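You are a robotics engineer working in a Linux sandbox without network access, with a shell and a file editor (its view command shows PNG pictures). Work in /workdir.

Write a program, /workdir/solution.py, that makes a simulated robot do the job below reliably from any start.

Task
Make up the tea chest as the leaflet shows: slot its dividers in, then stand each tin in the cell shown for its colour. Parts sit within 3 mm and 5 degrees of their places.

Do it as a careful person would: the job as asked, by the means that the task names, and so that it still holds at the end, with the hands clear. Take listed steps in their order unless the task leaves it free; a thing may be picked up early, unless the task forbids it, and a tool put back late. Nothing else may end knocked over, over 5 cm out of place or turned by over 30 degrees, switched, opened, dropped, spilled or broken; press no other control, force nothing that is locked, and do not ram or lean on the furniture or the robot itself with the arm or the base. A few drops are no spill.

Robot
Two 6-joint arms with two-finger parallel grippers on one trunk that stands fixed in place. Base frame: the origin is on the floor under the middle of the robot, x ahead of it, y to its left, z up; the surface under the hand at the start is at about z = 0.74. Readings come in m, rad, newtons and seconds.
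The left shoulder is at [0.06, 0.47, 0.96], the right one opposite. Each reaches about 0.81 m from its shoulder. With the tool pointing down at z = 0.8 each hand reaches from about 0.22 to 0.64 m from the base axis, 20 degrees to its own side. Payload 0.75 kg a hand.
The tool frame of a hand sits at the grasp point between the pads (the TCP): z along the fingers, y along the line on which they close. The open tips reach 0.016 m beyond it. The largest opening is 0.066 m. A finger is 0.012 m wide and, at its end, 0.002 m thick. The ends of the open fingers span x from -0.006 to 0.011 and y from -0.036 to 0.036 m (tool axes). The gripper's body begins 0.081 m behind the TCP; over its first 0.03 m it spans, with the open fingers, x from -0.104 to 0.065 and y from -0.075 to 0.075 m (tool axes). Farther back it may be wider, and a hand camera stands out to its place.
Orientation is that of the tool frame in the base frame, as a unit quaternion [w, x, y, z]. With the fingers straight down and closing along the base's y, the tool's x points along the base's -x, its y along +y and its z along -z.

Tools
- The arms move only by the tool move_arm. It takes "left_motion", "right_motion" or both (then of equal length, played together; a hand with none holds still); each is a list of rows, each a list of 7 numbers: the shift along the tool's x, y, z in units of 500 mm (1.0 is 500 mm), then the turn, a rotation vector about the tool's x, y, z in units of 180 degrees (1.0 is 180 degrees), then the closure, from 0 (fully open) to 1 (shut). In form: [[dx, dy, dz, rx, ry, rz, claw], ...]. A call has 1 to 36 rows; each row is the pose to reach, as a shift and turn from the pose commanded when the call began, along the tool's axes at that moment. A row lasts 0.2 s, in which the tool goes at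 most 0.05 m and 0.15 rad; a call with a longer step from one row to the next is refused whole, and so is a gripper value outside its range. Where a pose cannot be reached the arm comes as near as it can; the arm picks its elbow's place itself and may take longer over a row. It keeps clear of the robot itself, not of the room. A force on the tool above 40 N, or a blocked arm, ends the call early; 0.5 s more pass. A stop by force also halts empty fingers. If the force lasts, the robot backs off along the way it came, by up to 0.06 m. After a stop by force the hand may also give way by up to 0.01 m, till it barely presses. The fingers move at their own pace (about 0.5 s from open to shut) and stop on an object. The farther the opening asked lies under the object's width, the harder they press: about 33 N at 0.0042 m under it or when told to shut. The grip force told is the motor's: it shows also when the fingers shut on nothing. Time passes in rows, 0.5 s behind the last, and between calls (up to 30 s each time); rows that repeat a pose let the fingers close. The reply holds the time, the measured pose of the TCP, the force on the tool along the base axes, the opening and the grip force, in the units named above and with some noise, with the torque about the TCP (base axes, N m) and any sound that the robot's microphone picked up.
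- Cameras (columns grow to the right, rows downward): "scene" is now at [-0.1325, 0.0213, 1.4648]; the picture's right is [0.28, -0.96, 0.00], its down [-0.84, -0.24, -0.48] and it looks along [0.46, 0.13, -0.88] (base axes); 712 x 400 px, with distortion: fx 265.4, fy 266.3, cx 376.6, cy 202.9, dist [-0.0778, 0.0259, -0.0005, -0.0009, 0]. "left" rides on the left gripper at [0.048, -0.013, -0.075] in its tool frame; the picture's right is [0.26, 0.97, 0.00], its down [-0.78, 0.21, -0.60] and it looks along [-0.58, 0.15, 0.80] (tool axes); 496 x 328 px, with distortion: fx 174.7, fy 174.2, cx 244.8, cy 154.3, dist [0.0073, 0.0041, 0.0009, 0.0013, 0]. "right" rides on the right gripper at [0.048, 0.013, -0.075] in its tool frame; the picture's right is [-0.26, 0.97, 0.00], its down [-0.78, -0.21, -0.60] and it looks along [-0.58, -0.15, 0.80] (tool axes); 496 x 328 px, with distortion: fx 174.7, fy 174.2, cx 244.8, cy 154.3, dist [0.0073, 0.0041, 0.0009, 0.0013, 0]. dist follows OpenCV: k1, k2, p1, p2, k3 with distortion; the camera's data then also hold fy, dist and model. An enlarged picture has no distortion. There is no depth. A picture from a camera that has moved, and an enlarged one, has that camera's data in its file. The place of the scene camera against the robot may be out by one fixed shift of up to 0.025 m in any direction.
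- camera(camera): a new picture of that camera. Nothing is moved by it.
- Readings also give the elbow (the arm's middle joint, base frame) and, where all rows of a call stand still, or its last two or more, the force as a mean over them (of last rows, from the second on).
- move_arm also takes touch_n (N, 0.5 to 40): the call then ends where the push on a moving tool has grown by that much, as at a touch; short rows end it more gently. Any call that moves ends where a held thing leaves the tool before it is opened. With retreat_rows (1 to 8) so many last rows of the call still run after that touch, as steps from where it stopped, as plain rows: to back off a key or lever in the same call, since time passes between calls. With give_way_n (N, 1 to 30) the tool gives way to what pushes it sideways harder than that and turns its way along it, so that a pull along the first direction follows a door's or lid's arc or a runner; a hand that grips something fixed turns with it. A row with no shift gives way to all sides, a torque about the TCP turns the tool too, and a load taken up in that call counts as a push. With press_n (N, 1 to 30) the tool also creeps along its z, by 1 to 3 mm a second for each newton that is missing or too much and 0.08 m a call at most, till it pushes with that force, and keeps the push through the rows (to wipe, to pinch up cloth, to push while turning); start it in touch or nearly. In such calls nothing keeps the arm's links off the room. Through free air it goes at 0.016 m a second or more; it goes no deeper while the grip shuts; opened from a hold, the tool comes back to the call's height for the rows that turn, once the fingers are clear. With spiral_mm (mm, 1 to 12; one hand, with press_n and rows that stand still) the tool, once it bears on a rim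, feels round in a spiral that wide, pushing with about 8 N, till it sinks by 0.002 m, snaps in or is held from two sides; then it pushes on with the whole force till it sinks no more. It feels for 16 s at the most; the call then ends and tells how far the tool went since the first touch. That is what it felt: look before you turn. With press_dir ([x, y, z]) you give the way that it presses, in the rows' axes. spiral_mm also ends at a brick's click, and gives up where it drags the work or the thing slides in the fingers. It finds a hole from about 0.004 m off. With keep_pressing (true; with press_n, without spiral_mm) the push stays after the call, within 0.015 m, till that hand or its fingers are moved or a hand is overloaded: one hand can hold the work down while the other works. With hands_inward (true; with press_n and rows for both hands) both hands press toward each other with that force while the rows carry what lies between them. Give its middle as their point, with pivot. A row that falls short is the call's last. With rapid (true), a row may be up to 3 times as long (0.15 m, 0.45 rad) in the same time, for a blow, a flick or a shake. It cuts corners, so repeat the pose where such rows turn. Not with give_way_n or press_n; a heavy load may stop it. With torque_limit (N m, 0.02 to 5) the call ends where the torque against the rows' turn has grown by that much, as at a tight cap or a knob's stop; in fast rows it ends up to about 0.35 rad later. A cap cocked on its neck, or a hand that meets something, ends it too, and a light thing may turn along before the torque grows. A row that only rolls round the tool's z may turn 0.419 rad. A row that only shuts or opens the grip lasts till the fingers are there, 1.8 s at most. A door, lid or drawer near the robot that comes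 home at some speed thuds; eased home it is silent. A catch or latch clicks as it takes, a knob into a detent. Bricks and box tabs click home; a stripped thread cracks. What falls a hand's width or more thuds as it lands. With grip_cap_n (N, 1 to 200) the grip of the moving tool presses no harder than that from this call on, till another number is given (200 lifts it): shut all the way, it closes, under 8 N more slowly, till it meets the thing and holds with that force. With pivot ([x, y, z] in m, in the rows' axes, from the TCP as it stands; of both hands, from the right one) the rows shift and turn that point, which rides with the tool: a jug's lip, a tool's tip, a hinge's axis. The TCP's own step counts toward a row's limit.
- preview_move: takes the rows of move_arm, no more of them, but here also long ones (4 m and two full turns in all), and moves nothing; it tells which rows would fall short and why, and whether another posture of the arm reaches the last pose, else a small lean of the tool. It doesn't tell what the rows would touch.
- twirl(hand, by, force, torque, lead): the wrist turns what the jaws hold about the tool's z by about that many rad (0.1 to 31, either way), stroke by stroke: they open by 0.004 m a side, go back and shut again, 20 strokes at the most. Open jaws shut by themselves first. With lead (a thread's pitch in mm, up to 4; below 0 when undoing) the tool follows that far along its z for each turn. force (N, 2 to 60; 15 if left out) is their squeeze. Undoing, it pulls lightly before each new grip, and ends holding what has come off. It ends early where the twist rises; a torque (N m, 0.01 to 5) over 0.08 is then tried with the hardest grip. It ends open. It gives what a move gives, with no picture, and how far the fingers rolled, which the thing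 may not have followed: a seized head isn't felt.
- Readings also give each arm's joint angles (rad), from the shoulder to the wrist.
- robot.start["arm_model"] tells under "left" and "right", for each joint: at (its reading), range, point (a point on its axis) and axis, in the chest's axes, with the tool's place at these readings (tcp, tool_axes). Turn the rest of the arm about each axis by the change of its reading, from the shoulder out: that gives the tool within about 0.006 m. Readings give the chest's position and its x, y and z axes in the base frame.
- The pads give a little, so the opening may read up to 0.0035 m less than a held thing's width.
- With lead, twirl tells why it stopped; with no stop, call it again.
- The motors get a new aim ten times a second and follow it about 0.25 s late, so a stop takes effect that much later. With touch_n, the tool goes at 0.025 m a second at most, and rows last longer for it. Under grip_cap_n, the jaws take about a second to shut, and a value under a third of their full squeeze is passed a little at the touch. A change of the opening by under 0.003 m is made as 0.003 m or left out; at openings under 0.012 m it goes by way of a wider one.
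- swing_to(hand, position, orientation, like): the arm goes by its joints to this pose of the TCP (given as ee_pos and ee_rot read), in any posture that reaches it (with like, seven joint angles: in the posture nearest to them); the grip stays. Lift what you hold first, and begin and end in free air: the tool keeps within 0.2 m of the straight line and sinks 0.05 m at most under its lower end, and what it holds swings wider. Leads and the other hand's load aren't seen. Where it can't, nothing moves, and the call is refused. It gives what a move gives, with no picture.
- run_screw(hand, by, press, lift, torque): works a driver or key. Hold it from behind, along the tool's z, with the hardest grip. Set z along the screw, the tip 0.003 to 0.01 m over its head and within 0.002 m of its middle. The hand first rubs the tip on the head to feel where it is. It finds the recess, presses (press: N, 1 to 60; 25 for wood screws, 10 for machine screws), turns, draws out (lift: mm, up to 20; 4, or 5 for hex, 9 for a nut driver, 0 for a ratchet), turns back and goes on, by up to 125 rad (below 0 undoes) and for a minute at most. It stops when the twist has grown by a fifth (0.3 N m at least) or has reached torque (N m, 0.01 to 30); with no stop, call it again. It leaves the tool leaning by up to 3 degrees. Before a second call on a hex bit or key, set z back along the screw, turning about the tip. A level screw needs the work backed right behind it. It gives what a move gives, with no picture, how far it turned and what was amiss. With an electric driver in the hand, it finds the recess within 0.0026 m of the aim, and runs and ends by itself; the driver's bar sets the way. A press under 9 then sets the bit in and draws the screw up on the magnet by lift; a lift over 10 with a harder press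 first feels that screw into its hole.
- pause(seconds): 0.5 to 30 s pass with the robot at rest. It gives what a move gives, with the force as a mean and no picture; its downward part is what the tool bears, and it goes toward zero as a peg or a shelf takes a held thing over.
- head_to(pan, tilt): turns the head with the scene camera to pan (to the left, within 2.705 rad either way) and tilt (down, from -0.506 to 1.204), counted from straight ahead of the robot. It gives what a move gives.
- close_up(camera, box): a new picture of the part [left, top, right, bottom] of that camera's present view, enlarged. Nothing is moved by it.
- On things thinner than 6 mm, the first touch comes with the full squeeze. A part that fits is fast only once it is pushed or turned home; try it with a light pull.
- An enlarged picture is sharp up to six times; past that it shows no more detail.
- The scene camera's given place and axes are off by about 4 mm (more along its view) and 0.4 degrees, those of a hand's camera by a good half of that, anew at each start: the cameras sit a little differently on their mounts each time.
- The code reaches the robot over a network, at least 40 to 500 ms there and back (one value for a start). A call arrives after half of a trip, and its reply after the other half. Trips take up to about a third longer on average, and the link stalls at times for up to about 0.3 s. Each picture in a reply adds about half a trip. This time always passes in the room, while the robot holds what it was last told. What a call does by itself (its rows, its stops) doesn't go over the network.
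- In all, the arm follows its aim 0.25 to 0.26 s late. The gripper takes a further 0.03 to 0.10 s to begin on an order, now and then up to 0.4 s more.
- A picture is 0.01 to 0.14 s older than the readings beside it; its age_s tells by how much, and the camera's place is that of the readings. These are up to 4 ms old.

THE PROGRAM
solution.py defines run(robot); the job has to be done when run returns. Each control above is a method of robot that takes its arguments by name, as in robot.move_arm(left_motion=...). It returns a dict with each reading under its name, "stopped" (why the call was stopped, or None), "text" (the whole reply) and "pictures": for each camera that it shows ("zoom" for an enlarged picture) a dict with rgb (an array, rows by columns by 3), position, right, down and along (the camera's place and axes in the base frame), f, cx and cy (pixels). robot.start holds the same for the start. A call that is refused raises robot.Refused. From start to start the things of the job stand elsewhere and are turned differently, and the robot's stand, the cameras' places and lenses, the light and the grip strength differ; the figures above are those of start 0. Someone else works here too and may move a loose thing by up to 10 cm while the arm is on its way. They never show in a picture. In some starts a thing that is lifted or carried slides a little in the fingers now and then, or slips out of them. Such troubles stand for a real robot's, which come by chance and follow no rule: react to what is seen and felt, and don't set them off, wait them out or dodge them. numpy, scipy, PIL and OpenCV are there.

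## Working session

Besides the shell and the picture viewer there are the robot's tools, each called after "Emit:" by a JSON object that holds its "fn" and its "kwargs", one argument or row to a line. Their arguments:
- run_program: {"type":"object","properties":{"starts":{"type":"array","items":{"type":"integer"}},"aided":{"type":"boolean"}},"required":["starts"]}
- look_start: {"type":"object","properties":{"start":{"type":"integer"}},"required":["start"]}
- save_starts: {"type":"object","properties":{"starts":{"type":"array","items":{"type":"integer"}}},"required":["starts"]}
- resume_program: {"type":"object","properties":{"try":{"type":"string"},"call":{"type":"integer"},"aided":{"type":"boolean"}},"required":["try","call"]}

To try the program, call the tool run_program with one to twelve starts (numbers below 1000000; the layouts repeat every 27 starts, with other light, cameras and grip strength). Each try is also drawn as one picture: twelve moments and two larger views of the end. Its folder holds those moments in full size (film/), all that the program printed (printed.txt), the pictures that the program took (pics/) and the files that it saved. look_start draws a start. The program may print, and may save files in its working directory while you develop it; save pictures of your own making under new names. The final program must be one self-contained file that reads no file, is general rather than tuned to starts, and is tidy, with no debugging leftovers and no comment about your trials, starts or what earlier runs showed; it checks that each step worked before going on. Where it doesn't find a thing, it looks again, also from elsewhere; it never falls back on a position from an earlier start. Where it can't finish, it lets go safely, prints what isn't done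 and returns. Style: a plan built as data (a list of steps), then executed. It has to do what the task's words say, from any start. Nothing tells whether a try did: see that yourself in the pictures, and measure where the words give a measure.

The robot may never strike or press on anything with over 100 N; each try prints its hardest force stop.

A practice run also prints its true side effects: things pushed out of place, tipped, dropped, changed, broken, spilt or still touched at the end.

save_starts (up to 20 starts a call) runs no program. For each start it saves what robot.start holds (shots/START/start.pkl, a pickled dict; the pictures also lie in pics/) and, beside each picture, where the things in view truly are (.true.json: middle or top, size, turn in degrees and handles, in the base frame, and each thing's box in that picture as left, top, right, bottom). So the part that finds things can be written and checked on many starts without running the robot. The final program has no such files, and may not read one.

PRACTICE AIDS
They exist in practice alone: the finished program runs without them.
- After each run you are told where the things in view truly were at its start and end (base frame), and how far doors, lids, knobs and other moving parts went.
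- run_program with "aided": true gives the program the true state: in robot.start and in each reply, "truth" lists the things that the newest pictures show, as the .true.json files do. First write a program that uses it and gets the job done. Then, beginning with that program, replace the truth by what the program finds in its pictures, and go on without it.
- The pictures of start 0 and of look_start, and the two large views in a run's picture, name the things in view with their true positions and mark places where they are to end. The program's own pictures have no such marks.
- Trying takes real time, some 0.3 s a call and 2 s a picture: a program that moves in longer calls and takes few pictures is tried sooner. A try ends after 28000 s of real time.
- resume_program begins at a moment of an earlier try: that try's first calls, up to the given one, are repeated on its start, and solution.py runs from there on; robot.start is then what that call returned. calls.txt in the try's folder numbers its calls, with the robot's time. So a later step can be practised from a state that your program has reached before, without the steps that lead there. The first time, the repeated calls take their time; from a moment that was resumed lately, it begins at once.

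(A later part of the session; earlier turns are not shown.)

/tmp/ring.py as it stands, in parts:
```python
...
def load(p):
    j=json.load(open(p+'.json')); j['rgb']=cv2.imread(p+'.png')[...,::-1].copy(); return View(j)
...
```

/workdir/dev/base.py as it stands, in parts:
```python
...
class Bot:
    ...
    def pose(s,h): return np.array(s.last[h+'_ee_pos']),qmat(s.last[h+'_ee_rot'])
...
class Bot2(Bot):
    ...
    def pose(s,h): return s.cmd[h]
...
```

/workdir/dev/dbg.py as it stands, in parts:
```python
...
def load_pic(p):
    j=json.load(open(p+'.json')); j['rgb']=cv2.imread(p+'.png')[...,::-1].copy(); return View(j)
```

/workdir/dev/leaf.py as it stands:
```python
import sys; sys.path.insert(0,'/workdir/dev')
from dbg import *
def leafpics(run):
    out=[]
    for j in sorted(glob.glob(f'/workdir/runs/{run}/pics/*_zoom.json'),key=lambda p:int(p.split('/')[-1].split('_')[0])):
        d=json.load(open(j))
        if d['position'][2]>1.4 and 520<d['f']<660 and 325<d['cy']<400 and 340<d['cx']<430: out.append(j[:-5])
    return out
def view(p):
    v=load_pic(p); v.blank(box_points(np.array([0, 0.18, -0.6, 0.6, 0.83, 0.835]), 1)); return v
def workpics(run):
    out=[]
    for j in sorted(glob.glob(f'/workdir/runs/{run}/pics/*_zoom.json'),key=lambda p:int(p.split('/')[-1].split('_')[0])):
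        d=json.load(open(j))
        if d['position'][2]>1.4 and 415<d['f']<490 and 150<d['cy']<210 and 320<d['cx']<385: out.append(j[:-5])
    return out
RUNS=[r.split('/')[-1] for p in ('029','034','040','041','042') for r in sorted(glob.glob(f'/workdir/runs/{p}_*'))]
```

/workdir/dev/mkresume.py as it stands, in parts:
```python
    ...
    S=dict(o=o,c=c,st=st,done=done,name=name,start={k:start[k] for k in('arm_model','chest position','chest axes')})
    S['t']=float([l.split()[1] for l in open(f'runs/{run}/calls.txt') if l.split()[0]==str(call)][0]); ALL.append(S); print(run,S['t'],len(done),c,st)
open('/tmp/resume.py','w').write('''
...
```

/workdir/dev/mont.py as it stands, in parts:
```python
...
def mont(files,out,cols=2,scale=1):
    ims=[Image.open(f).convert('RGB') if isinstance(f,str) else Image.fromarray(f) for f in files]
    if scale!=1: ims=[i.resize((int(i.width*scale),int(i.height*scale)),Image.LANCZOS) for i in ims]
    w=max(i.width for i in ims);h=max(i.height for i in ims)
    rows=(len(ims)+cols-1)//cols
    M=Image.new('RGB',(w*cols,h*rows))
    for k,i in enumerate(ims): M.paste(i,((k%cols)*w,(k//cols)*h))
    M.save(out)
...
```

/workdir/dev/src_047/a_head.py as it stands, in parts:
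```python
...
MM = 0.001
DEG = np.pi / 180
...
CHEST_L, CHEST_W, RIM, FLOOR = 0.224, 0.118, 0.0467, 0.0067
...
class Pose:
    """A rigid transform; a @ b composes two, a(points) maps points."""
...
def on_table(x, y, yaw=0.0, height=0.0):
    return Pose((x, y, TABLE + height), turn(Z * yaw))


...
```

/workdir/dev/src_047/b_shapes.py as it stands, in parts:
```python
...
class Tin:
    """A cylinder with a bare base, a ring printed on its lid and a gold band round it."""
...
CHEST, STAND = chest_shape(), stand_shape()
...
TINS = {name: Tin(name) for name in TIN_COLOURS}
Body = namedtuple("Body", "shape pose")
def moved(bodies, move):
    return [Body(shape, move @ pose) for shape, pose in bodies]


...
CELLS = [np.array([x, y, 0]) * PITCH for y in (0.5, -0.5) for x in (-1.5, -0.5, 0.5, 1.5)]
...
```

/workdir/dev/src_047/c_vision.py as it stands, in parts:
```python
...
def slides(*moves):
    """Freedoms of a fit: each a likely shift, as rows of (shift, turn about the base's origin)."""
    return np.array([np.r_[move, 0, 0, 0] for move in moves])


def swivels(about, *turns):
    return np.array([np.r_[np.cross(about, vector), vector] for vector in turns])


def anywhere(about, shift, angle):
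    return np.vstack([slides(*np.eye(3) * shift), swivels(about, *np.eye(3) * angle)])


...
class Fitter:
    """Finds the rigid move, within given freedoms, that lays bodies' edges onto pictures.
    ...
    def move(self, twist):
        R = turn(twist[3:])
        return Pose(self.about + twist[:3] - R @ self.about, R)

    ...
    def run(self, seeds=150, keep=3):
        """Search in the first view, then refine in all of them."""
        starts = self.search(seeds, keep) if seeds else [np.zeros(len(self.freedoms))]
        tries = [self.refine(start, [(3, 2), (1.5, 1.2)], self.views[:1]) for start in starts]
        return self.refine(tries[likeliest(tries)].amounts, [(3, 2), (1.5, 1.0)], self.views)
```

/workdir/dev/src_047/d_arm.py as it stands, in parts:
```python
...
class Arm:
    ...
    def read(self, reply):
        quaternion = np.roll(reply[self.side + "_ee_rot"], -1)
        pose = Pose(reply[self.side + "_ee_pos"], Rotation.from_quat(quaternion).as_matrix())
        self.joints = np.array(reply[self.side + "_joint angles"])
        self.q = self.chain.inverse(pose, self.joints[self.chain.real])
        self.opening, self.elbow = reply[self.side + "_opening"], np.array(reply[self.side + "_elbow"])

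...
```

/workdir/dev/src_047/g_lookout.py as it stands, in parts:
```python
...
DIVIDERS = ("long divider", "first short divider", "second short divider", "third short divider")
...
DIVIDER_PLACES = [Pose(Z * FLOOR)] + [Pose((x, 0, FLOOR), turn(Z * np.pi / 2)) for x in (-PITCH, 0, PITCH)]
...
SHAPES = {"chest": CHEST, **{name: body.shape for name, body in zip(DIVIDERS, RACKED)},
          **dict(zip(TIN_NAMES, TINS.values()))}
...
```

Emit:
{"fn": "run_program", "kwargs": {
  "starts": [270608,435133,291692,127155,524307,972304,240011,875490,501466,655475]
}}

```text
start 270608: the program ran to its end; ended at 1068 s after 582 calls; force stops 0; side effects: none; picture: runs/047_start270608/film.png
truly, at the start (base frame, m): bamboo tea chest middle [0.319, -0.071, 0.763], turned -89.0 degrees; long divider middle [0.36, 0.17, 0.766], turned -80.0 degrees; short divider middle [0.253, 0.151, 0.766], turned -80.0 degrees; short divider middle [0.289, 0.157, 0.766], turned -80.0 degrees; short divider middle [0.324, 0.163, 0.766], turned -80.0 degrees; green tea tin middle [0.533, 0.109, 0.773], turned 41.0 degrees; yellow tea tin middle [0.444, -0.472, 0.773], turned 172.0 degrees; red tea tin middle [0.454, 0.005, 0.773], turned 60.0 degrees; cream tea tin middle [0.296, -0.242, 0.773], turned -117.0 degrees; blue tea tin middle [0.59, -0.291, 0.773], turned 13.0 degrees; black tea tin middle [0.448, -0.078, 0.773], turned -150.0 degrees; orange tea tin middle [0.346, -0.324, 0.773], turned -177.0 degrees; purple tea tin middle [0.278, -0.456, 0.773], turned -113.0 degrees; divider stand middle [0.306, 0.16, 0.749], turned -80.0 degrees; leaflet middle [0.705, 0.137, 0.873], turned -96.0 degrees
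truly, at the end (base frame, m): bamboo tea chest middle [0.319, -0.065, 0.763], turned -89.0 degrees; long divider middle [0.319, -0.065, 0.767], turned -89.0 degrees; short divider middle [0.321, -0.119, 0.767], turned -179.0 degrees; short divider middle [0.32, -0.065, 0.767], turned 1.0 degrees; short divider middle [0.319, -0.012, 0.767], turned 1.0 degrees; green tea tin middle [0.344, 0.016, 0.78], turned 27.0 degrees; yellow tea tin middle [0.346, -0.038, 0.78], turned -143.0 degrees; red tea tin middle [0.345, -0.092, 0.78], turned 61.0 degrees; cream tea tin middle [0.348, -0.144, 0.78], turned -116.0 degrees; blue tea tin middle [0.293, 0.014, 0.78], turned 43.0 degrees; black tea tin middle [0.293, -0.04, 0.78], turned -149.0 degrees; orange tea tin middle [0.295, -0.093, 0.78], turned -146.0 degrees; purple tea tin middle [0.296, -0.145, 0.78], turned -73.0 degrees; black roller middle [0.26, -0.86, 0.752], turned -90.0 degrees

start 435133: the program ran to its end; ended at 1025 s after 635 calls; force stops 0; side effects: none; picture: runs/047_start435133/film.png
truly, at the start (base frame, m): bamboo tea chest middle [0.333, -0.002, 0.763], turned 111.0 degrees; long divider middle [0.465, 0.246, 0.766], turned -61.0 degrees; short divider middle [0.371, 0.193, 0.766], turned -61.0 degrees; short divider middle [0.402, 0.211, 0.766], turned -61.0 degrees; short divider middle [0.434, 0.228, 0.766], turned -61.0 degrees; green tea tin middle [0.35, -0.295, 0.773], turned -134.0 degrees; yellow tea tin middle [0.274, -0.168, 0.773], turned 76.0 degrees; red tea tin middle [0.452, -0.414, 0.773], turned 5.0 degrees; cream tea tin middle [0.557, -0.165, 0.773], turned -2.0 degrees; blue tea tin middle [0.476, 0.014, 0.773], turned 158.0 degrees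; black tea tin middle [0.258, -0.408, 0.773], turned 33.0 degrees; orange tea tin middle [0.477, -0.175, 0.773], turned 17.0 degrees; purple tea tin middle [0.547, -0.361, 0.773], turned 143.0 degrees; leaflet middle [0.73, -0.116, 0.873], turned -90.0 degrees; divider stand middle [0.418, 0.22, 0.749], turned -61.0 degrees
truly, at the end (base frame, m): bamboo tea chest middle [0.333, -0.003, 0.763], turned 89.0 degrees; long divider middle [0.332, -0.003, 0.767], turned -91.0 degrees; short divider middle [0.333, 0.05, 0.767], turned -1.0 degrees; short divider middle [0.332, -0.003, 0.767], turned -1.0 degrees; short divider middle [0.331, -0.056, 0.767], turned -1.0 degrees; green tea tin middle [0.302, -0.083, 0.78], turned -124.0 degrees; yellow tea tin middle [0.305, -0.029, 0.78], turned 58.0 degrees; red tea tin middle [0.306, 0.024, 0.78], turned 32.0 degrees; cream tea tin middle [0.307, 0.077, 0.78], turned 11.0 degrees; blue tea tin middle [0.357, -0.083, 0.78], turned 155.0 degrees; black tea tin middle [0.358, -0.03, 0.78], turned 60.0 degrees; orange tea tin middle [0.359, 0.023, 0.78], turned 30.0 degrees; purple tea tin middle [0.361, 0.076, 0.78], turned -174.0 degrees

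start 291692: the program ran to its end; ended at 1069 s after 595 calls; force stops 0; side effects: none; picture: runs/047_start291692/film.png
truly, at the start (base frame, m): bamboo tea chest middle [0.427, -0.034, 0.763], turned -84.0 degrees; long divider middle [0.564, 0.344, 0.766], turned -57.0 degrees; short divider middle [0.473, 0.285, 0.766], turned -57.0 degrees; short divider middle [0.504, 0.305, 0.766], turned -57.0 degrees; short divider middle [0.534, 0.324, 0.766], turned -57.0 degrees; green tea tin middle [0.601, -0.185, 0.773], turned -18.0 degrees; yellow tea tin middle [0.603, -0.059, 0.773], turned -71.0 degrees; red tea tin middle [0.562, -0.282, 0.773], turned -140.0 degrees; cream tea tin middle [0.308, -0.302, 0.773], turned 125.0 degrees; blue tea tin middle [0.573, 0.09, 0.773], turned 53.0 degrees; black tea tin middle [0.429, -0.293, 0.773], turned 32.0 degrees; orange tea tin middle [0.357, -0.198, 0.773], turned -81.0 degrees; purple tea tin middle [0.399, -0.462, 0.773], turned 116.0 degrees; divider stand middle [0.519, 0.315, 0.749], turned -57.0 degrees
truly, at the end (base frame, m): bamboo tea chest middle [0.397, -0.004, 0.763], turned -108.0 degrees; long divider middle [0.398, -0.004, 0.767], turned -108.0 degrees; short divider middle [0.381, -0.054, 0.767], turned -18.0 degrees; short divider middle [0.398, -0.004, 0.767], turned -18.0 degrees; short divider middle [0.414, 0.046, 0.767], turned -18.0 degrees; green tea tin middle [0.448, 0.062, 0.78], turned 7.0 degrees; yellow tea tin middle [0.432, 0.013, 0.78], turned -44.0 degrees; red tea tin middle [0.414, -0.038, 0.78], turned -99.0 degrees; cream tea tin middle [0.399, -0.088, 0.78], turned 137.0 degrees; blue tea tin middle [0.397, 0.079, 0.78], turned 18.0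 degrees; black tea tin middle [0.382, 0.03, 0.78], turned 28.0 degrees; orange tea tin middle [0.365, -0.021, 0.78], turned -99.0 degrees; purple tea tin middle [0.347, -0.07, 0.78], turned 143.0 degrees

start 127155: the program ran to its end; ended at 1108 s after 680 calls; force stops 0; side effects: none; picture: runs/047_start127155/film.png
truly, at the start (base frame, m): bamboo tea chest middle [0.469, 0.108, 0.763], turned 63.0 degrees; long divider middle [0.518, 0.365, 0.766], turned -92.0 degrees; short divider middle [0.41, 0.368, 0.766], turned -92.0 degrees; short divider middle [0.446, 0.367, 0.766], turned -92.0 degrees; short divider middle [0.482, 0.366, 0.766], turned -92.0 degrees; green tea tin middle [0.362, -0.114, 0.773], turned 86.0 degrees; yellow tea tin middle [0.451, -0.103, 0.773], turned 1.0 degrees; red tea tin middle [0.316, 0.028, 0.773], turned 177.0 degrees; cream tea tin middle [0.232, -0.079, 0.773], turned 132.0 degrees; blue tea tin middle [0.305, -0.212, 0.773], turned 127.0 degrees; black tea tin middle [0.247, 0.195, 0.773], turned -87.0 degrees; orange tea tin middle [0.526, -0.133, 0.773], turned 0.0 degrees; purple tea tin middle [0.406, -0.264, 0.773], turned 94.0 degrees; divider stand middle [0.464, 0.366, 0.749], turned -92.0 degrees; leaflet middle [0.729, 0.121, 0.873], turned -94.0 degrees
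truly, at the end (base frame, m): bamboo tea chest middle [0.467, 0.109, 0.763], turned 64.0 degrees; long divider middle [0.467, 0.109, 0.767], turned -116.0 degrees; short divider middle [0.49, 0.157, 0.767], turned -26.0 degrees; short divider middle [0.466, 0.109, 0.767], turned -26.0 degrees; short divider middle [0.443, 0.062, 0.767], turned -26.0 degrees; green tea tin middle [0.407, 0.049, 0.78], turned 27.0 degrees; yellow tea tin middle [0.43, 0.096, 0.78], turned -85.0 degrees; red tea tin middle [0.453, 0.144, 0.78], turned 150.0 degrees; cream tea tin middle [0.478, 0.193, 0.78], turned -164.0 degrees; blue tea tin middle [0.455, 0.028, 0.78], turned 105.0 degrees; black tea tin middle [0.477, 0.073, 0.78], turned -129.0 degrees; orange tea tin middle [0.502, 0.121, 0.78], turned 61.0 degrees; purple tea tin middle [0.525, 0.169, 0.78], turned 38.0 degrees; black roller middle [0.26, -0.76, 0.752], turned -90.0 degrees; rusty roller middle [0.36, -0.77, 0.752], turned -90.0 degrees; divider stand middle [0.46, 0.367, 0.749], turned -91.0 degrees

start 524307: the program ran to its end; ended at 1067 s after 632 calls; force stops 0; side effects: none; picture: runs/047_start524307/film.png
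truly, at the start (base frame, m): bamboo tea chest middle [0.369, 0.222, 0.763], turned 81.0 degrees; long divider middle [0.34, 0.481, 0.766], turned -62.0 degrees; short divider middle [0.245, 0.429, 0.766], turned -62.0 degrees; short divider middle [0.276, 0.446, 0.766], turned -62.0 degrees; short divider middle [0.308, 0.463, 0.766], turned -62.0 degrees; green tea tin middle [0.553, 0.23, 0.773], turned -99.0 degrees; yellow tea tin middle [0.349, -0.084, 0.773], turned -12.0 degrees; red tea tin middle [0.268, -0.101, 0.773], turned 125.0 degrees; cream tea tin middle [0.57, 0.1, 0.773], turned 115.0 degrees; blue tea tin middle [0.441, 0.04, 0.773], turned 52.0 degrees; black tea tin middle [0.256, 0.013, 0.773], turned -107.0 degrees; orange tea tin middle [0.458, -0.121, 0.773], turned 148.0 degrees; purple tea tin middle [0.336, -0.271, 0.773], turned 123.0 degrees; divider stand middle [0.292, 0.455, 0.749], turned -62.0 degrees
truly, at the end (base frame, m): bamboo tea chest middle [0.367, 0.224, 0.763], turned 80.0 degrees; long divider middle [0.367, 0.224, 0.767], turned -100.0 degrees; short divider middle [0.376, 0.277, 0.767], turned -10.0 degrees; short divider middle [0.367, 0.225, 0.767], turned -10.0 degrees; short divider middle [0.357, 0.172, 0.767], turned -10.0 degrees; green tea tin middle [0.327, 0.151, 0.78], turned -124.0 degrees; yellow tea tin middle [0.337, 0.204, 0.78], turned 7.0 degrees; red tea tin middle [0.345, 0.256, 0.78], turned -125.0 degrees; cream tea tin middle [0.356, 0.307, 0.78], turned 90.0 degrees; blue tea tin middle [0.378, 0.142, 0.78], turned 28.0 degrees; black tea tin middle [0.387, 0.194, 0.78], turned -72.0 degrees; orange tea tin middle [0.397, 0.246, 0.78], turned 167.0 degrees; purple tea tin middle [0.406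, 0.3, 0.78], turned 158.0 degrees; divider stand middle [0.291, 0.455, 0.749], turned -62.0 degrees; black roller middle [0.26, -0.71, 0.752], turned -90.0 degrees; rusty roller middle [0.36, -0.72, 0.752], turned -90.0 degrees

start 972304: the program ran to its end; ended at 1013 s after 668 calls; force stops 0; side effects: none; picture: runs/047_start972304/film.png
truly, at the start (base frame, m): bamboo tea chest middle [0.444, 0.002, 0.763], turned 96.0 degrees; long divider middle [0.489, 0.286, 0.766], turned -94.0 degrees; short divider middle [0.381, 0.292, 0.766], turned -94.0 degrees; short divider middle [0.417, 0.29, 0.766], turned -94.0 degrees; short divider middle [0.453, 0.288, 0.766], turned -94.0 degrees; green tea tin middle [0.491, -0.473, 0.773], turned -96.0 degrees; yellow tea tin middle [0.424, -0.228, 0.773], turned -92.0 degrees; red tea tin middle [0.308, -0.2, 0.773], turned 70.0 degrees; cream tea tin middle [0.346, -0.367, 0.773], turned 57.0 degrees; blue tea tin middle [0.303, 0.086, 0.773], turned 70.0 degrees; black tea tin middle [0.578, -0.005, 0.773], turned -39.0 degrees; orange tea tin middle [0.511, -0.227, 0.773], turned -26.0 degrees; purple tea tin middle [0.526, -0.323, 0.773], turned -34.0 degrees; divider stand middle [0.435, 0.289, 0.749], turned -94.0 degrees
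truly, at the end (base frame, m): bamboo tea chest middle [0.418, 0.017, 0.763], turned 81.0 degrees; long divider middle [0.418, 0.017, 0.767], turned -99.0 degrees; short divider middle [0.426, 0.069, 0.767], turned -9.0 degrees; short divider middle [0.418, 0.016, 0.767], turned -9.0 degrees; short divider middle [0.409, -0.035, 0.767], turned -9.0 degrees; green tea tin middle [0.38, -0.056, 0.78], turned -60.0 degrees; yellow tea tin middle [0.388, -0.005, 0.78], turned -86.0 degrees; red tea tin middle [0.395, 0.047, 0.78], turned 63.0 degrees; cream tea tin middle [0.405, 0.099, 0.78], turned 153.0 degrees; blue tea tin middle [0.43, -0.066, 0.78], turned 61.0 degrees; black tea tin middle [0.439, -0.014, 0.78], turned -62.0 degrees; orange tea tin middle [0.447, 0.04, 0.78], turned -5.0 degrees; purple tea tin middle [0.455, 0.091, 0.78], turned 76.0 degrees

start 240011: the program ran to its end; ended at 1129 s after 634 calls; force stops 0; side effects: none; picture: runs/047_start240011/film.png
truly, at the start (base frame, m): bamboo tea chest middle [0.335, 0.028, 0.763], turned 50.0 degrees; long divider middle [0.48, 0.28, 0.766], turned -101.0 degrees; short divider middle [0.374, 0.3, 0.766], turned -101.0 degrees; short divider middle [0.409, 0.293, 0.766], turned -101.0 degrees; short divider middle [0.444, 0.287, 0.766], turned -101.0 degrees; green tea tin middle [0.536, -0.109, 0.773], turned 111.0 degrees; yellow tea tin middle [0.225, -0.329, 0.773], turned -145.0 degrees; red tea tin middle [0.563, -0.274, 0.773], turned 175.0 degrees; cream tea tin middle [0.355, -0.282, 0.773], turned -61.0 degrees; blue tea tin middle [0.55, 0.092, 0.773], turned 116.0 degrees; black tea tin middle [0.523, -0.436, 0.773], turned -145.0 degrees; orange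 tea tin middle [0.309, -0.166, 0.773], turned 127.0 degrees; purple tea tin middle [0.453, -0.356, 0.773], turned -15.0 degrees; divider stand middle [0.427, 0.29, 0.749], turned -101.0 degrees; leaflet middle [0.736, 0.015, 0.873], turned -89.0 degrees
truly, at the end (base frame, m): bamboo tea chest middle [0.335, 0.026, 0.763], turned 49.0 degrees; long divider middle [0.335, 0.026, 0.767], turned -131.0 degrees; short divider middle [0.369, 0.067, 0.767], turned -41.0 degrees; short divider middle [0.334, 0.026, 0.767], turned -41.0 degrees; short divider middle [0.3, -0.013, 0.767], turned -41.0 degrees; green tea tin middle [0.263, -0.016, 0.78], turned 160.0 degrees; yellow tea tin middle [0.298, 0.024, 0.78], turned -36.0 degrees; red tea tin middle [0.331, 0.064, 0.78], turned -105.0 degrees; cream tea tin middle [0.366, 0.103, 0.78], turned -22.0 degrees; blue tea tin middle [0.302, -0.052, 0.78], turned 75.0 degrees; black tea tin middle [0.337, -0.01, 0.78], turned -80.0 degrees; orange tea tin middle [0.373, 0.029, 0.78], turned 143.0 degrees; purple tea tin middle [0.407, 0.071, 0.78], turned 4.0 degrees; divider stand middle [0.422, 0.291, 0.749], turned -100.0 degrees

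start 875490: the program ran to its end; ended at 1119 s after 707 calls; force stops 0; side effects: none; picture: runs/047_start875490/film.png
truly, at the start (base frame, m): bamboo tea chest middle [0.401, 0.144, 0.763], turned -101.0 degrees; long divider middle [0.552, 0.352, 0.766], turned -81.0 degrees; short divider middle [0.445, 0.335, 0.766], turned -81.0 degrees; short divider middle [0.48, 0.341, 0.766], turned -81.0 degrees; short divider middle [0.516, 0.346, 0.766], turned -81.0 degrees; green tea tin middle [0.468, -0.281, 0.773], turned 122.0 degrees; yellow tea tin middle [0.367, -0.157, 0.773], turned 103.0 degrees; red tea tin middle [0.601, 0.039, 0.773], turned 179.0 degrees; cream tea tin middle [0.302, -0.058, 0.773], turned -83.0 degrees; blue tea tin middle [0.469, -0.15, 0.773], turned -36.0 degrees; black tea tin middle [0.635, -0.221, 0.773], turned 150.0 degrees; orange tea tin middle [0.49, -0.062, 0.773], turned 10.0 degrees; purple tea tin middle [0.383, -0.27, 0.773], turned 16.0 degrees; divider stand middle [0.498, 0.344, 0.749], turned -81.0 degrees
truly, at the end (base frame, m): bamboo tea chest middle [0.402, 0.143, 0.763], turned -101.0 degrees; long divider middle [0.403, 0.142, 0.767], turned -101.0 degrees; short divider middle [0.393, 0.091, 0.767], turned -11.0 degrees; short divider middle [0.402, 0.143, 0.767], turned -11.0 degrees; short divider middle [0.412, 0.194, 0.767], turned -11.0 degrees; green tea tin middle [0.443, 0.215, 0.78], turned 158.0 degrees; yellow tea tin middle [0.434, 0.164, 0.78], turned 92.0 degrees; red tea tin middle [0.424, 0.112, 0.78], turned 107.0 degrees; cream tea tin middle [0.413, 0.061, 0.78], turned -79.0 degrees; blue tea tin middle [0.391, 0.226, 0.78], turned -17.0 degrees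; black tea tin middle [0.381, 0.174, 0.78], turned -176.0 degrees; orange tea tin middle [0.372, 0.122, 0.78], turned 44.0 degrees; purple tea tin middle [0.362, 0.07, 0.78], turned 20.0 degrees; black roller middle [0.31, -0.76, 0.752], turned -90.0 degrees; rusty roller middle [0.41, -0.77, 0.752], turned -90.0 degrees; bronze collar middle [0.32, -0.85, 0.756], turned -90.0 degrees

start 501466: the program ran to its end; ended at 1424 s after 746 calls; force stops 0; side effects: none; picture: runs/047_start501466/film.png
truly, at the start (base frame, m): bamboo tea chest middle [0.457, 0.079, 0.763], turned -20.0 degrees; long divider middle [0.428, 0.298, 0.766], turned -60.0 degrees; short divider middle [0.335, 0.245, 0.766], turned -60.0 degrees; short divider middle [0.366, 0.263, 0.766], turned -60.0 degrees; short divider middle [0.397, 0.281, 0.766], turned -60.0 degrees; green tea tin middle [0.47, -0.069, 0.773], turned 49.0 degrees; yellow tea tin middle [0.33, -0.245, 0.773], turned -60.0 degrees; red tea tin middle [0.596, -0.299, 0.773], turned -93.0 degrees; cream tea tin middle [0.414, -0.254, 0.773], turned -154.0 degrees; blue tea tin middle [0.409, -0.455, 0.773], turned 167.0 degrees; black tea tin middle [0.378, -0.127, 0.773], turned -43.0 degrees; orange tea tin middle [0.28, -0.098, 0.773], turned 158.0 degrees; purple tea tin middle [0.425, -0.362, 0.773], turned -1.0 degrees; divider stand middle [0.381, 0.272, 0.749], turned -60.0 degrees; leaflet middle [0.78, -0.04, 0.873], turned -88.0 degrees
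truly, at the end (base frame, m): bamboo tea chest middle [0.453, 0.079, 0.763], turned -5.0 degrees; long divider middle [0.454, 0.079, 0.767], turned -5.0 degrees; short divider middle [0.507, 0.074, 0.767], turned -95.0 degrees; short divider middle [0.454, 0.079, 0.767], turned -95.0 degrees; short divider middle [0.401, 0.084, 0.767], turned -95.0 degrees; green tea tin middle [0.376, 0.113, 0.78], turned 135.0 degrees; yellow tea tin middle [0.43, 0.107, 0.78], turned 10.0 degrees; red tea tin middle [0.483, 0.102, 0.78], turned 23.0 degrees; cream tea tin middle [0.536, 0.098, 0.78], turned -119.0 degrees; blue tea tin middle [0.372, 0.059, 0.78], turned -168.0 degrees; black tea tin middle [0.425, 0.056, 0.78], turned -62.0 degrees; orange tea tin middle [0.477, 0.05, 0.78], turned -177.0 degrees; purple tea tin middle [0.53, 0.044, 0.78], turned 68.0 degrees

start 655475: the program ran to its end; ended at 1240 s after 711 calls; force stops 0; side effects: none; picture: runs/047_start655475/film.png
truly, at the start (base frame, m): bamboo tea chest middle [0.319, 0.161, 0.763], turned 22.0 degrees; long divider middle [0.566, 0.333, 0.766], turned -90.0 degrees; short divider middle [0.458, 0.333, 0.766], turned -90.0 degrees; short divider middle [0.494, 0.333, 0.766], turned -90.0 degrees; short divider middle [0.53, 0.333, 0.766], turned -90.0 degrees; green tea tin middle [0.473, -0.329, 0.773], turned 158.0 degrees; yellow tea tin middle [0.538, -0.243, 0.773], turned -15.0 degrees; red tea tin middle [0.521, 0.056, 0.773], turned 158.0 degrees; cream tea tin middle [0.376, -0.057, 0.773], turned 114.0 degrees; blue tea tin middle [0.434, 0.023, 0.773], turned -94.0 degrees; black tea tin middle [0.415, -0.133, 0.773], turned 102.0 degrees; orange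 tea tin middle [0.274, -0.346, 0.773], turned 90.0 degrees; purple tea tin middle [0.258, -0.129, 0.773], turned -155.0 degrees; divider stand middle [0.512, 0.333, 0.749], turned -90.0 degrees
truly, at the end (base frame, m): bamboo tea chest middle [0.32, 0.16, 0.763], turned 21.0 degrees; long divider middle [0.319, 0.161, 0.767], turned 21.0 degrees; short divider middle [0.369, 0.18, 0.767], turned -69.0 degrees; short divider middle [0.32, 0.16, 0.767], turned -69.0 degrees; short divider middle [0.27, 0.141, 0.767], turned -69.0 degrees; green tea tin middle [0.235, 0.156, 0.78], turned -151.0 degrees; yellow tea tin middle [0.285, 0.176, 0.78], turned -160.0 degrees; red tea tin middle [0.334, 0.194, 0.78], turned 179.0 degrees; cream tea tin middle [0.384, 0.213, 0.78], turned 150.0 degrees; blue tea tin middle [0.255, 0.107, 0.78], turned -72.0 degrees; black tea tin middle [0.305, 0.126, 0.78], turned 139.0 degrees; orange tea tin middle [0.354, 0.145, 0.78], turned 140.0 degrees; purple tea tin middle [0.404, 0.164, 0.78], turned -103.0 degrees; black roller middle [0.26, -0.81, 0.752], turned -90.0 degrees; rusty roller middle [0.36, -0.82, 0.752], turned -90.0 degrees
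```

```bash
cd /workdir; ls runs/047_start270608 runs/047_start270608/film; cat runs/047_*/printed.txt | head; head -4 runs/047_start270608/calls.txt | cut -c1-250; grep -c . runs/047_*/calls.txt; grep -i -E "left the tool|stopped|swing_to" runs/047_*/calls.txt | cut -c1-200 | head -20
cat > /tmp/meas.py <<'E'
import numpy as np
np.set_printoptions(precision=1,suppress=True,linewidth=200)
# chest x y yaw | 4 dividers x y yaw | tins green yellow red cream blue black orange purple
T={270608:"319 -65 -89|319 -65 -89 321 -119 -179 320 -65 1 319 -12 1|344 16 346 -38 345 -92 348 -144 293 14 293 -40 295 -93 296 -145",
435133:"333 -3 89|332 -3 -91 333 50 -1 332 -3 -1 331 -56 -1|302 -83 305 -29 306 24 307 77 357 -83 358 -30 359 23 361 76",
291692:"397 -4 -108|398 -4 -108 381 -54 -18 398 -4 -18 414 46 -18|448 62 432 13 414 -38 399 -88 397 79 382 30 365 -21 347 -70",
127155:"467 109 64|467 109 -116 490 157 -26 466 109 -26 443 62 -26|407 49 430 96 453 144 478 193 455 28 477 73 502 121 525 169",
524307:"367 224 80|367 224 -100 376 277 -10 367 225 -10 357 172 -10|327 151 337 204 345 256 356 307 378 142 387 194 397 246 406 300",
972304:"418 17 81|418 17 -99 426 69 -9 418 16 -9 409 -35 -9|380 -56 388 -5 395 47 405 99 430 -66 439 -14 447 40 455 91",
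240011:"335 26 49|335 26 -131 369 67 -41 334 26 -41 300 -13 -41|263 -16 298 24 331 64 366 103 302 -52 337 -10 373 29 407 71",
875490:"402 143 -101|403 142 -101 393 91 -11 402 143 -11 412 194 -11|443 215 434 164 424 112 413 61 391 226 381 174 372 122 362 70",
501466:"453 79 -5|454 79 -5 507 74 -95 454 79 -95 401 84 -95|376 113 430 107 483 102 536 98 372 59 425 56 477 50 530 44",
655475:"320 160 21|319 161 21 369 180 -69 320 160 -69 270 141 -69|235 156 285 176 334 194 384 213 255 107 305 126 354 145 404 164"}
cells=np.array([(x,y) for y in(.5,-.5) for x in(-1.5,-.5,.5,1.5)])*53
for k,s in T.items():
    c,d,t=[np.array(p.split(),float) for p in s.split('|')]; d=d.reshape(4,3); t=t.reshape(8,2)
    a=np.radians(c[2]); R=np.array([[np.cos(a),-np.sin(a)],[np.sin(a),np.cos(a)]])
    D=(d[:,:2]-c[:2])@R; dd=np.hypot(*(D-[[0,0],[53,0],[0,0],[-53,0]]).T); ang=(d[:,2]-c[2]-[0,90,90,90]+90)%180-90
    print(k,'div',dd.max().round(1),abs(ang).max(),'tins',np.hypot(*((t-c[:2])@R-cells).T))
E
python /tmp/meas.py
```

```text
runs/047_start270608:
calls.txt
film
film.png
pics
printed.txt
solution.py

runs/047_start270608/film:
00_0s.png
01_37s.png
02_77s.png
03_116s.png
04_169s.png
05_254s.png
06_358s.png
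07_498s.png
08_685s.png
09_803s.png
10_944s.png
11_1068s.png
1 6.3 s move_arm
2 7.5 s swing_to
3 11.2 s move_arm
4 12.2 s swing_to
runs/047_start127155/calls.txt:680
runs/047_start240011/calls.txt:634
runs/047_start270608/calls.txt:582
runs/047_start291692/calls.txt:595
runs/047_start435133/calls.txt:635
runs/047_start501466/calls.txt:746
runs/047_start524307/calls.txt:632
runs/047_start655475/calls.txt:711
runs/047_start875490/calls.txt:707
runs/047_start972304/calls.txt:668
runs/047_start127155/calls.txt:2 6.7 s swing_to
runs/047_start127155/calls.txt:4 13.2 s swing_to
runs/047_start240011/calls.txt:2 7.5 s swing_to
runs/047_start240011/calls.txt:4 14.0 s swing_to
runs/047_start270608/calls.txt:2 7.5 s swing_to
runs/047_start270608/calls.txt:4 12.2 s swing_to
runs/047_start291692/calls.txt:2 6.8 s swing_to
runs/047_start291692/calls.txt:4 14.1 s swing_to
runs/047_start435133/calls.txt:2 6.9 s swing_to
runs/047_start435133/calls.txt:4 12.5 s swing_to
runs/047_start501466/calls.txt:2 7.1 s swing_to
runs/047_start501466/calls.txt:4 11.7 s swing_to
runs/047_start524307/calls.txt:2 5.0 s swing_to
runs/047_start524307/calls.txt:4 12.2 s swing_to
runs/047_start655475/calls.txt:2 6.4 s swing_to
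runs/047_start655475/calls.txt:4 13.1 s swing_to
runs/047_start655475/calls.txt:636 1091.0 s swing_to
runs/047_start875490/calls.txt:2 6.7 s swing_to
runs/047_start875490/calls.txt:4 13.1 s swing_to
runs/047_start972304/calls.txt:2 6.8 s swing_to
270608 div 1.5 0.0 tins [1.1 1.  1.4 1.1 1.9 1.4 2.3 2.1]
435133 div 1.1 0.0 tins [3.3 1.  1.  0.9 1.1 1.  1.  0.1]
291692 div 1.0 0.0 tins [1.9 1.6 0.6 1.4 1.  2.1 1.4 1.4]
127155 div 1.0 0.0 tins [1.3 1.8 1.9 0.9 2.3 2.3 0.5 0.7]
524307 div 1.0 0.0 tins [0.7 1.7 1.4 1.3 1.6 1.7 0.9 2.5]
972304 div 1.0 0.0 tins [1.5 0.3 1.  1.  1.8 1.2 1.6 1.7]
240011 div 1.3 0.0 tins [0.6 0.7 1.5 1.2 1.  1.5 0.7 2.4]
875490 div 1.4 0.0 tins [1.  0.9 1.  1.1 0.2 0.1 1.1 1.2]
501466 div 1.3 0.0 tins [0.7 1.3 1.7 1.6 0.7 1.3 0.3 1.7]
655475 div 1.4 0.0 tins [1.3 1.1 1.3 0.8 0.4 0.3 0.3 0.4]
```

```bash
cd /workdir && cat > /tmp/fine.py <<'E'
exec(open('/workdir/dev/leaf.py').read())
exec(open('/tmp/meas.py').read().split('for k,s in T.items')[0])
order='green yellow red cream blue black orange purple'.split()
ims=[]
for k,s in T.items():
    c=np.array(s.split('|')[0].split(),float); ch=on_table(c[0]*MM,c[1]*MM,c[2]*DEG)
    js=sorted(glob.glob(f'runs/047_start{k}/pics/*_zoom.json'),key=lambda p:int(p.split('/')[-1].split('_')[0]))
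    j=[j for j in js[-4:] if json.load(open(j))['f']>800][-1]; v=load_pic(j[:-5])
    rest=[Body(CHEST,ch)]+[Body(SHAPES[n],ch@p) for n,p in zip(DIVIDERS,DIVIDER_PLACES)]
    tins=[Body(TINS[n],ch@Pose(cell+Z*FLOOR)) for n,cell in zip(order,CELLS)]
    for play,seeds in ((np.vstack([anywhere(ch.p,.012,.5*DEG)]),1500),(anywhere(ch.p,2*MM,.3*DEG),150)):
        r=Fitter([v],rest[:1],play,(),rest[1:]+tins).run(seeds=seeds,keep=6); tins=moved(tins,r.move); rest=moved(rest,r.move); ch=r.move@ch
    out=[]
    for b in tins:
        g=Fitter([v],[b],np.vstack([slides(*(ch.R.T*[[2*MM],[2*MM],[.1*MM]])),swivels(b.pose.p,X*.1*DEG,Y*.1*DEG)]),rest+[t for t in tins if t is not b]).run()
        p=b.pose(Tin.centre); out.append(np.hypot(*((g.move(p)-p)@ch.R*1e3)[:2]))
    print(k,'fit %.2f'%r.score,np.array(out)); ims.append(cv2.resize(v.rgb,None,fx=.5,fy=.5,interpolation=cv2.INTER_AREA))
mont(ims,'/tmp/m.png',4,1)
E
python /tmp/fine.py; sed -n 630,640p runs/047_start655475/calls.txt
```

```text
270608 fit 0.79 [1.5 0.5 1.3 0.9 1.2 1.  1.3 1.2]
435133 fit 0.82 [2.1 0.2 0.5 0.2 1.  0.7 0.3 0.8]
291692 fit 0.79 [1.2 1.1 0.7 1.  1.  1.3 1.1 0.4]
127155 fit 0.90 [1.2 1.1 1.1 0.4 1.2 1.4 0.9 0.5]
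524307 fit 0.85 [1.3 2.2 1.1 1.7 1.3 0.9 1.1 2.4]
972304 fit 0.82 [1.5 0.7 0.3 0.9 1.1 1.  1.3 1.1]
240011 fit 0.93 [1.  1.4 0.3 1.  1.3 0.7 1.8 1.7]
875490 fit 0.85 [0.6 1.5 0.8 1.1 0.4 0.6 1.5 1.1]
501466 fit 0.75 [0.4 1.1 1.1 0.6 1.1 0.5 0.4 1.5]
655475 fit 0.77 [1.  0.4 0.4 0.3 0.5 0.6 0.5 0.6]
630 1078.1 s close_up
631 1080.4 s move_arm
632 1083.0 s move_arm
633 1084.3 s move_arm
634 1085.4 s move_arm
635 1090.0 s move_arm
636 1091.0 s swing_to
637 1091.2 s close_up
638 1092.0 s close_up
639 1092.7 s close_up
640 1093.8 s close_up
```

View /tmp/m.png

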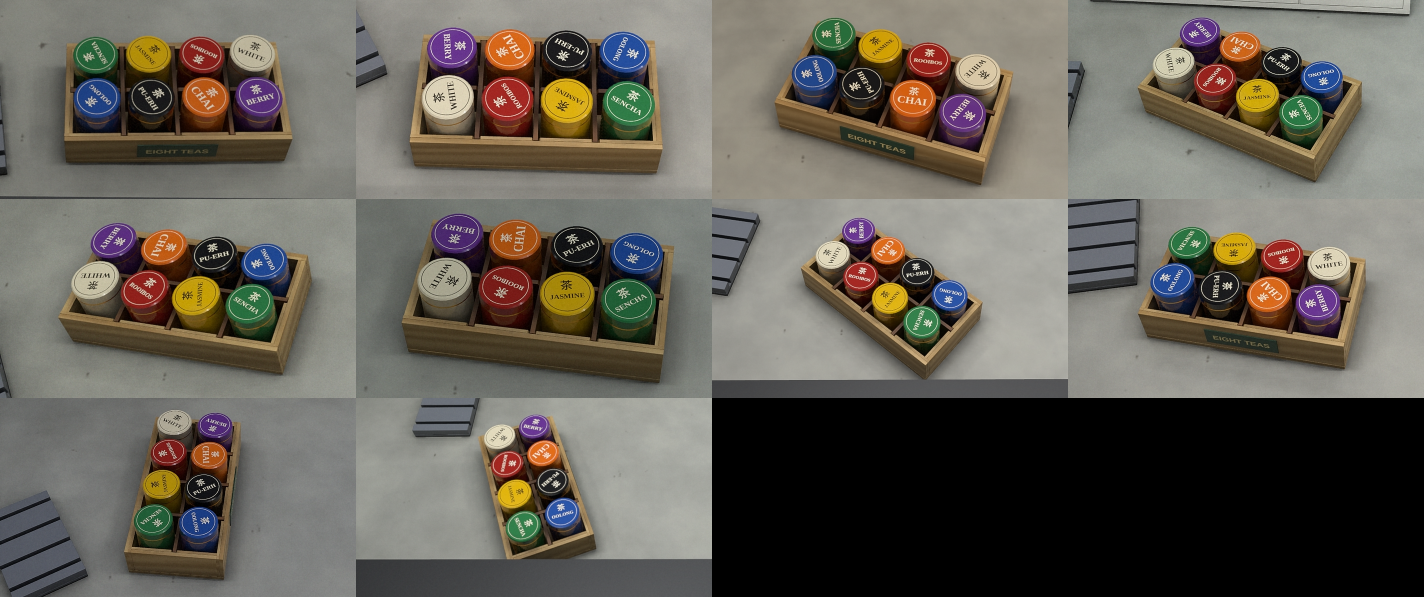

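```bash
cd /workdir; cat > /tmp/slip.py <<'E'
exec(open('/workdir/dev/leaf.py').read())
def pics(run):
    calls=[l.split() for l in open(f'runs/{run}/calls.txt')]
    nums=[int(c[0]) for c in calls if c[-1] in('camera','close_up')]
    ps=sorted((p for p in glob.glob(f'runs/{run}/pics/*.png') if int(p.split('/')[-1].split('_')[0])>0),key=lambda p:int(p.split('/')[-1].split('_')[0]))
    return nums,ps
for r in sorted(glob.glob('runs/047_*')):
    run=r.split('/')[-1]; n,p=pics(run); print(run,len(n),len(p),'surveys',len(leafpics(run)))
n,p=pics('047_start655475')
sel=[(a,b) for a,b in zip(n,p) if 618<=a<=641]; print([(a,b.split('/')[-1]) for a,b in sel])
ims=[]
for a,b in sel[-8:]:
    im=cv2.resize(cv2.imread(b)[...,::-1],(400,240),interpolation=cv2.INTER_AREA).copy(); cv2.putText(im,str(a),(4,16),0,.6,(255,0,0),2); ims.append(im)
mont(ims,'/tmp/m.png',4,1)
E
python /tmp/slip.py; sed -n 612,630p runs/047_start655475/calls.txt | tr '\n' ';'
```

```text
047_start127155 276 276 surveys 21
047_start240011 251 251 surveys 19
047_start270608 233 233 surveys 17
047_start291692 234 234 surveys 18
047_start435133 259 259 surveys 22
047_start501466 295 295 surveys 24
047_start524307 260 260 surveys 20
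047_start655475 283 283 surveys 21
047_start875490 277 277 surveys 22
047_start972304 257 257 surveys 20
[(618, '674_zoom.png'), (619, '675_zoom.png'), (621, '677_right.png'), (624, '680_right.png'), (629, '685_right.png'), (630, '686_zoom.png'), (637, '694_zoom.png'), (638, '695_zoom.png'), (639, '696_zoom.png'), (640, '697_zoom.png'), (641, '698_zoom.png')]
612 1039.6 s move_arm;613 1040.9 s move_arm;614 1041.2 s camera;615 1049.5 s move_arm;616 1049.7 s close_up;617 1050.6 s close_up;618 1051.3 s close_up;619 1052.6 s close_up;620 1067.0 s move_arm;621 1067.2 s camera;622 1068.5 s move_arm;623 1070.2 s move_arm;624 1070.4 s camera;625 1072.3 s move_arm;626 1073.6 s move_arm;627 1075.4 s move_arm;628 1077.5 s move_arm;629 1077.8 s camera;630 1078.1 s close_up;
```

View /tmp/m.png

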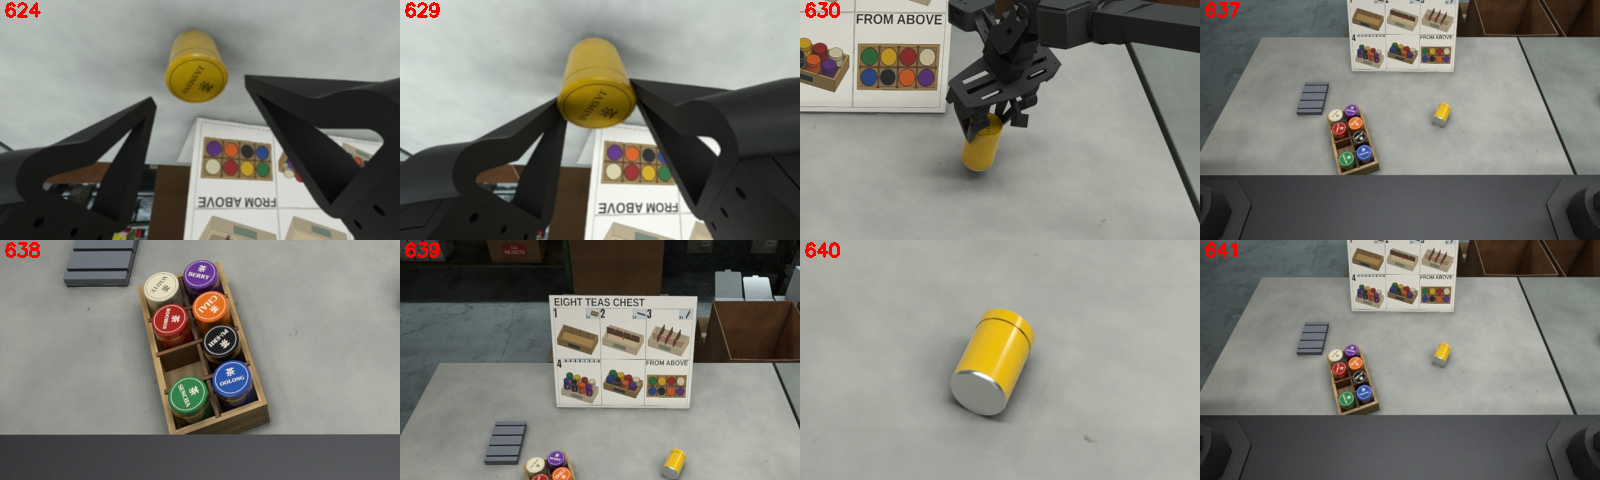

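```bash
cd /workdir && python - <<'E'
import glob,re,os
code={'move_arm':'m','camera':'c','close_up':'z','swing_to':'s','head_to':'h'}
for r in sorted(glob.glob('runs/04[4567]_*')):
    s=''.join(code[l.split()[-1]] for l in open(r+'/calls.txt'))
    slid=[m.end() for m in re.finditer(r'cmmcmmmmczm{4,}(?=s?m*s?z)',s)]
    gone=[m.end() for m in re.finditer(r'zzz+m+c(?:mmc)?m{1,3}(?=zzz)',s)]
    t=open(r+'/trace.txt').read() if os.path.exists(r+'/trace.txt') else None
    true=(t.count('slid in the'),t.count('is not where')) if t else ''
    if slid or gone or t and sum(true) or not t: print(r[5:],'put back after lift',slid,'not there',gone,'stops',s.count('s')-2,true)
E
cmp solution.py runs/047_start655475/solution.py && echo same-file
```

```text
044_start152 put back after lift [] not there [594] stops 0 (0, 1)
044_start153 put back after lift [] not there [302] stops 0 (0, 1)
044_start154 put back after lift [534] not there [] stops 0 (1, 0)
044_start159 put back after lift [405] not there [] stops 0 (1, 0)
044_start160 put back after lift [350] not there [] stops 0 (1, 0)
045_start137 put back after lift [] not there [493] stops 0 (0, 1)
045_start138 put back after lift [317, 403, 720] not there [] stops 2 (1, 0)
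045_start143 put back after lift [574, 593] not there [329] stops 1 (1, 1)
046_start149 put back after lift [] not there [469] stops 0 (0, 1)
046_start168 put back after lift [426] not there [] stops 0 (1, 0)
046_start170 put back after lift [106, 577] not there [] stops 1 (1, 0)
047_start127155 put back after lift [] not there [] stops 0 
047_start240011 put back after lift [528] not there [] stops 0 
047_start270608 put back after lift [] not there [] stops 0 
047_start291692 put back after lift [] not there [] stops 0 
047_start435133 put back after lift [] not there [] stops 0 
047_start501466 put back after lift [] not there [345] stops 0 
047_start524307 put back after lift [] not there [] stops 0 
047_start655475 put back after lift [496, 635] not there [] stops 1 
047_start875490 put back after lift [] not there [] stops 0 
047_start972304 put back after lift [] not there [] stops 0 
same-file
```

```bash
cd /workdir && cat > /tmp/slip2.py <<'E'
exec(open('/tmp/slip.py').read().split("for r in sorted")[0])
ims=[]
for run,k in (('047_start240011',528),('047_start655475',496),('047_start501466',345)):
    n,p=pics(run); pre=[(a,b) for a,b in zip(n,p) if a<=k]; post=[(a,b) for a,b in zip(n,p) if a>k]
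    sel=[pre[-3],pre[-2],pre[-1],post[0]] if k!=345 else [pre[-5],pre[-2],pre[-1],post[0]]
    for a,b in sel:
        im=cv2.resize(cv2.imread(b)[...,::-1],(400,240),interpolation=cv2.INTER_AREA).copy(); cv2.putText(im,f'{run[9:]} {a}',(4,16),0,.55,(255,0,0),2); ims.append(im)
mont(ims,'/tmp/m.png',4,1)
E
python /tmp/slip2.py
```

```text
(no output)
```

View /tmp/m.png

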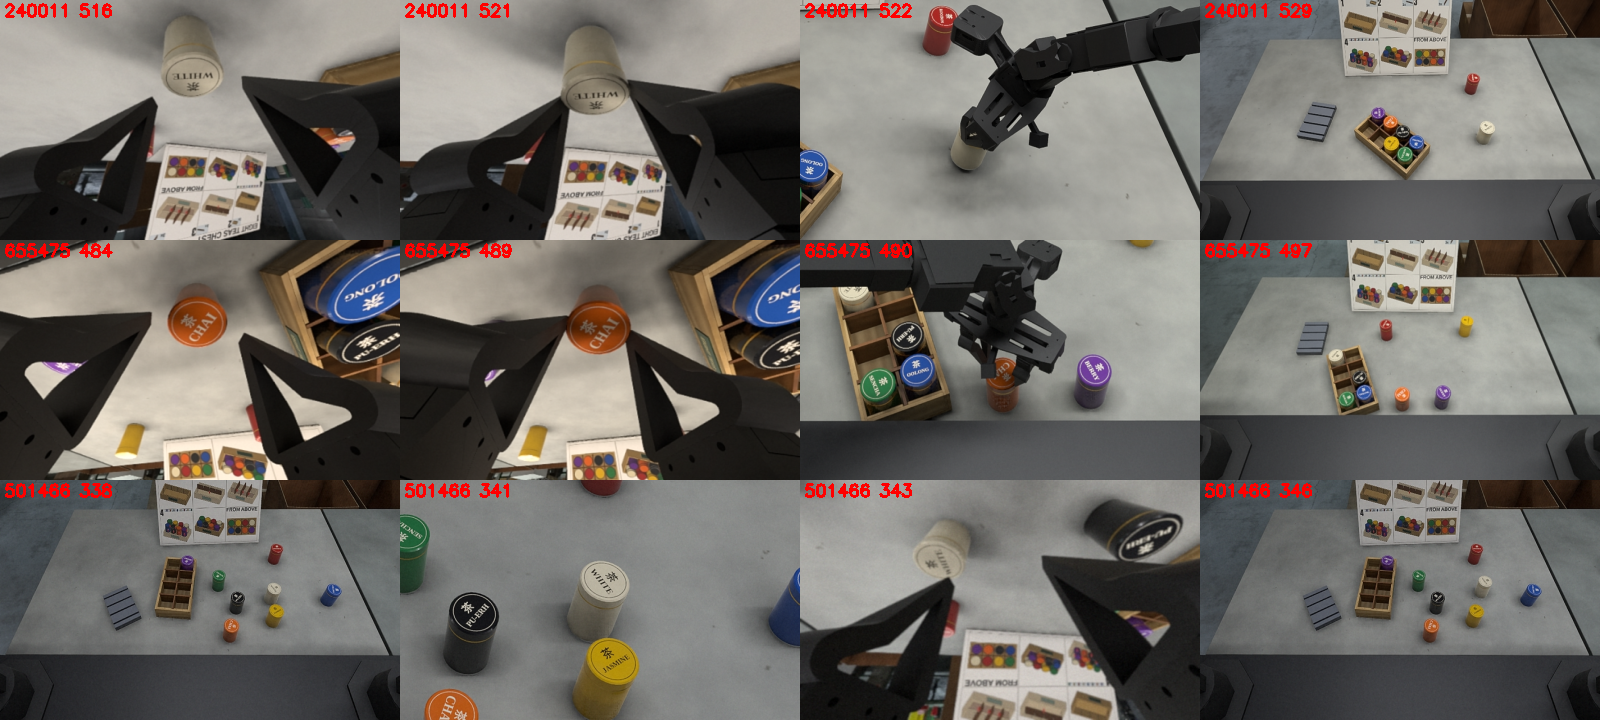

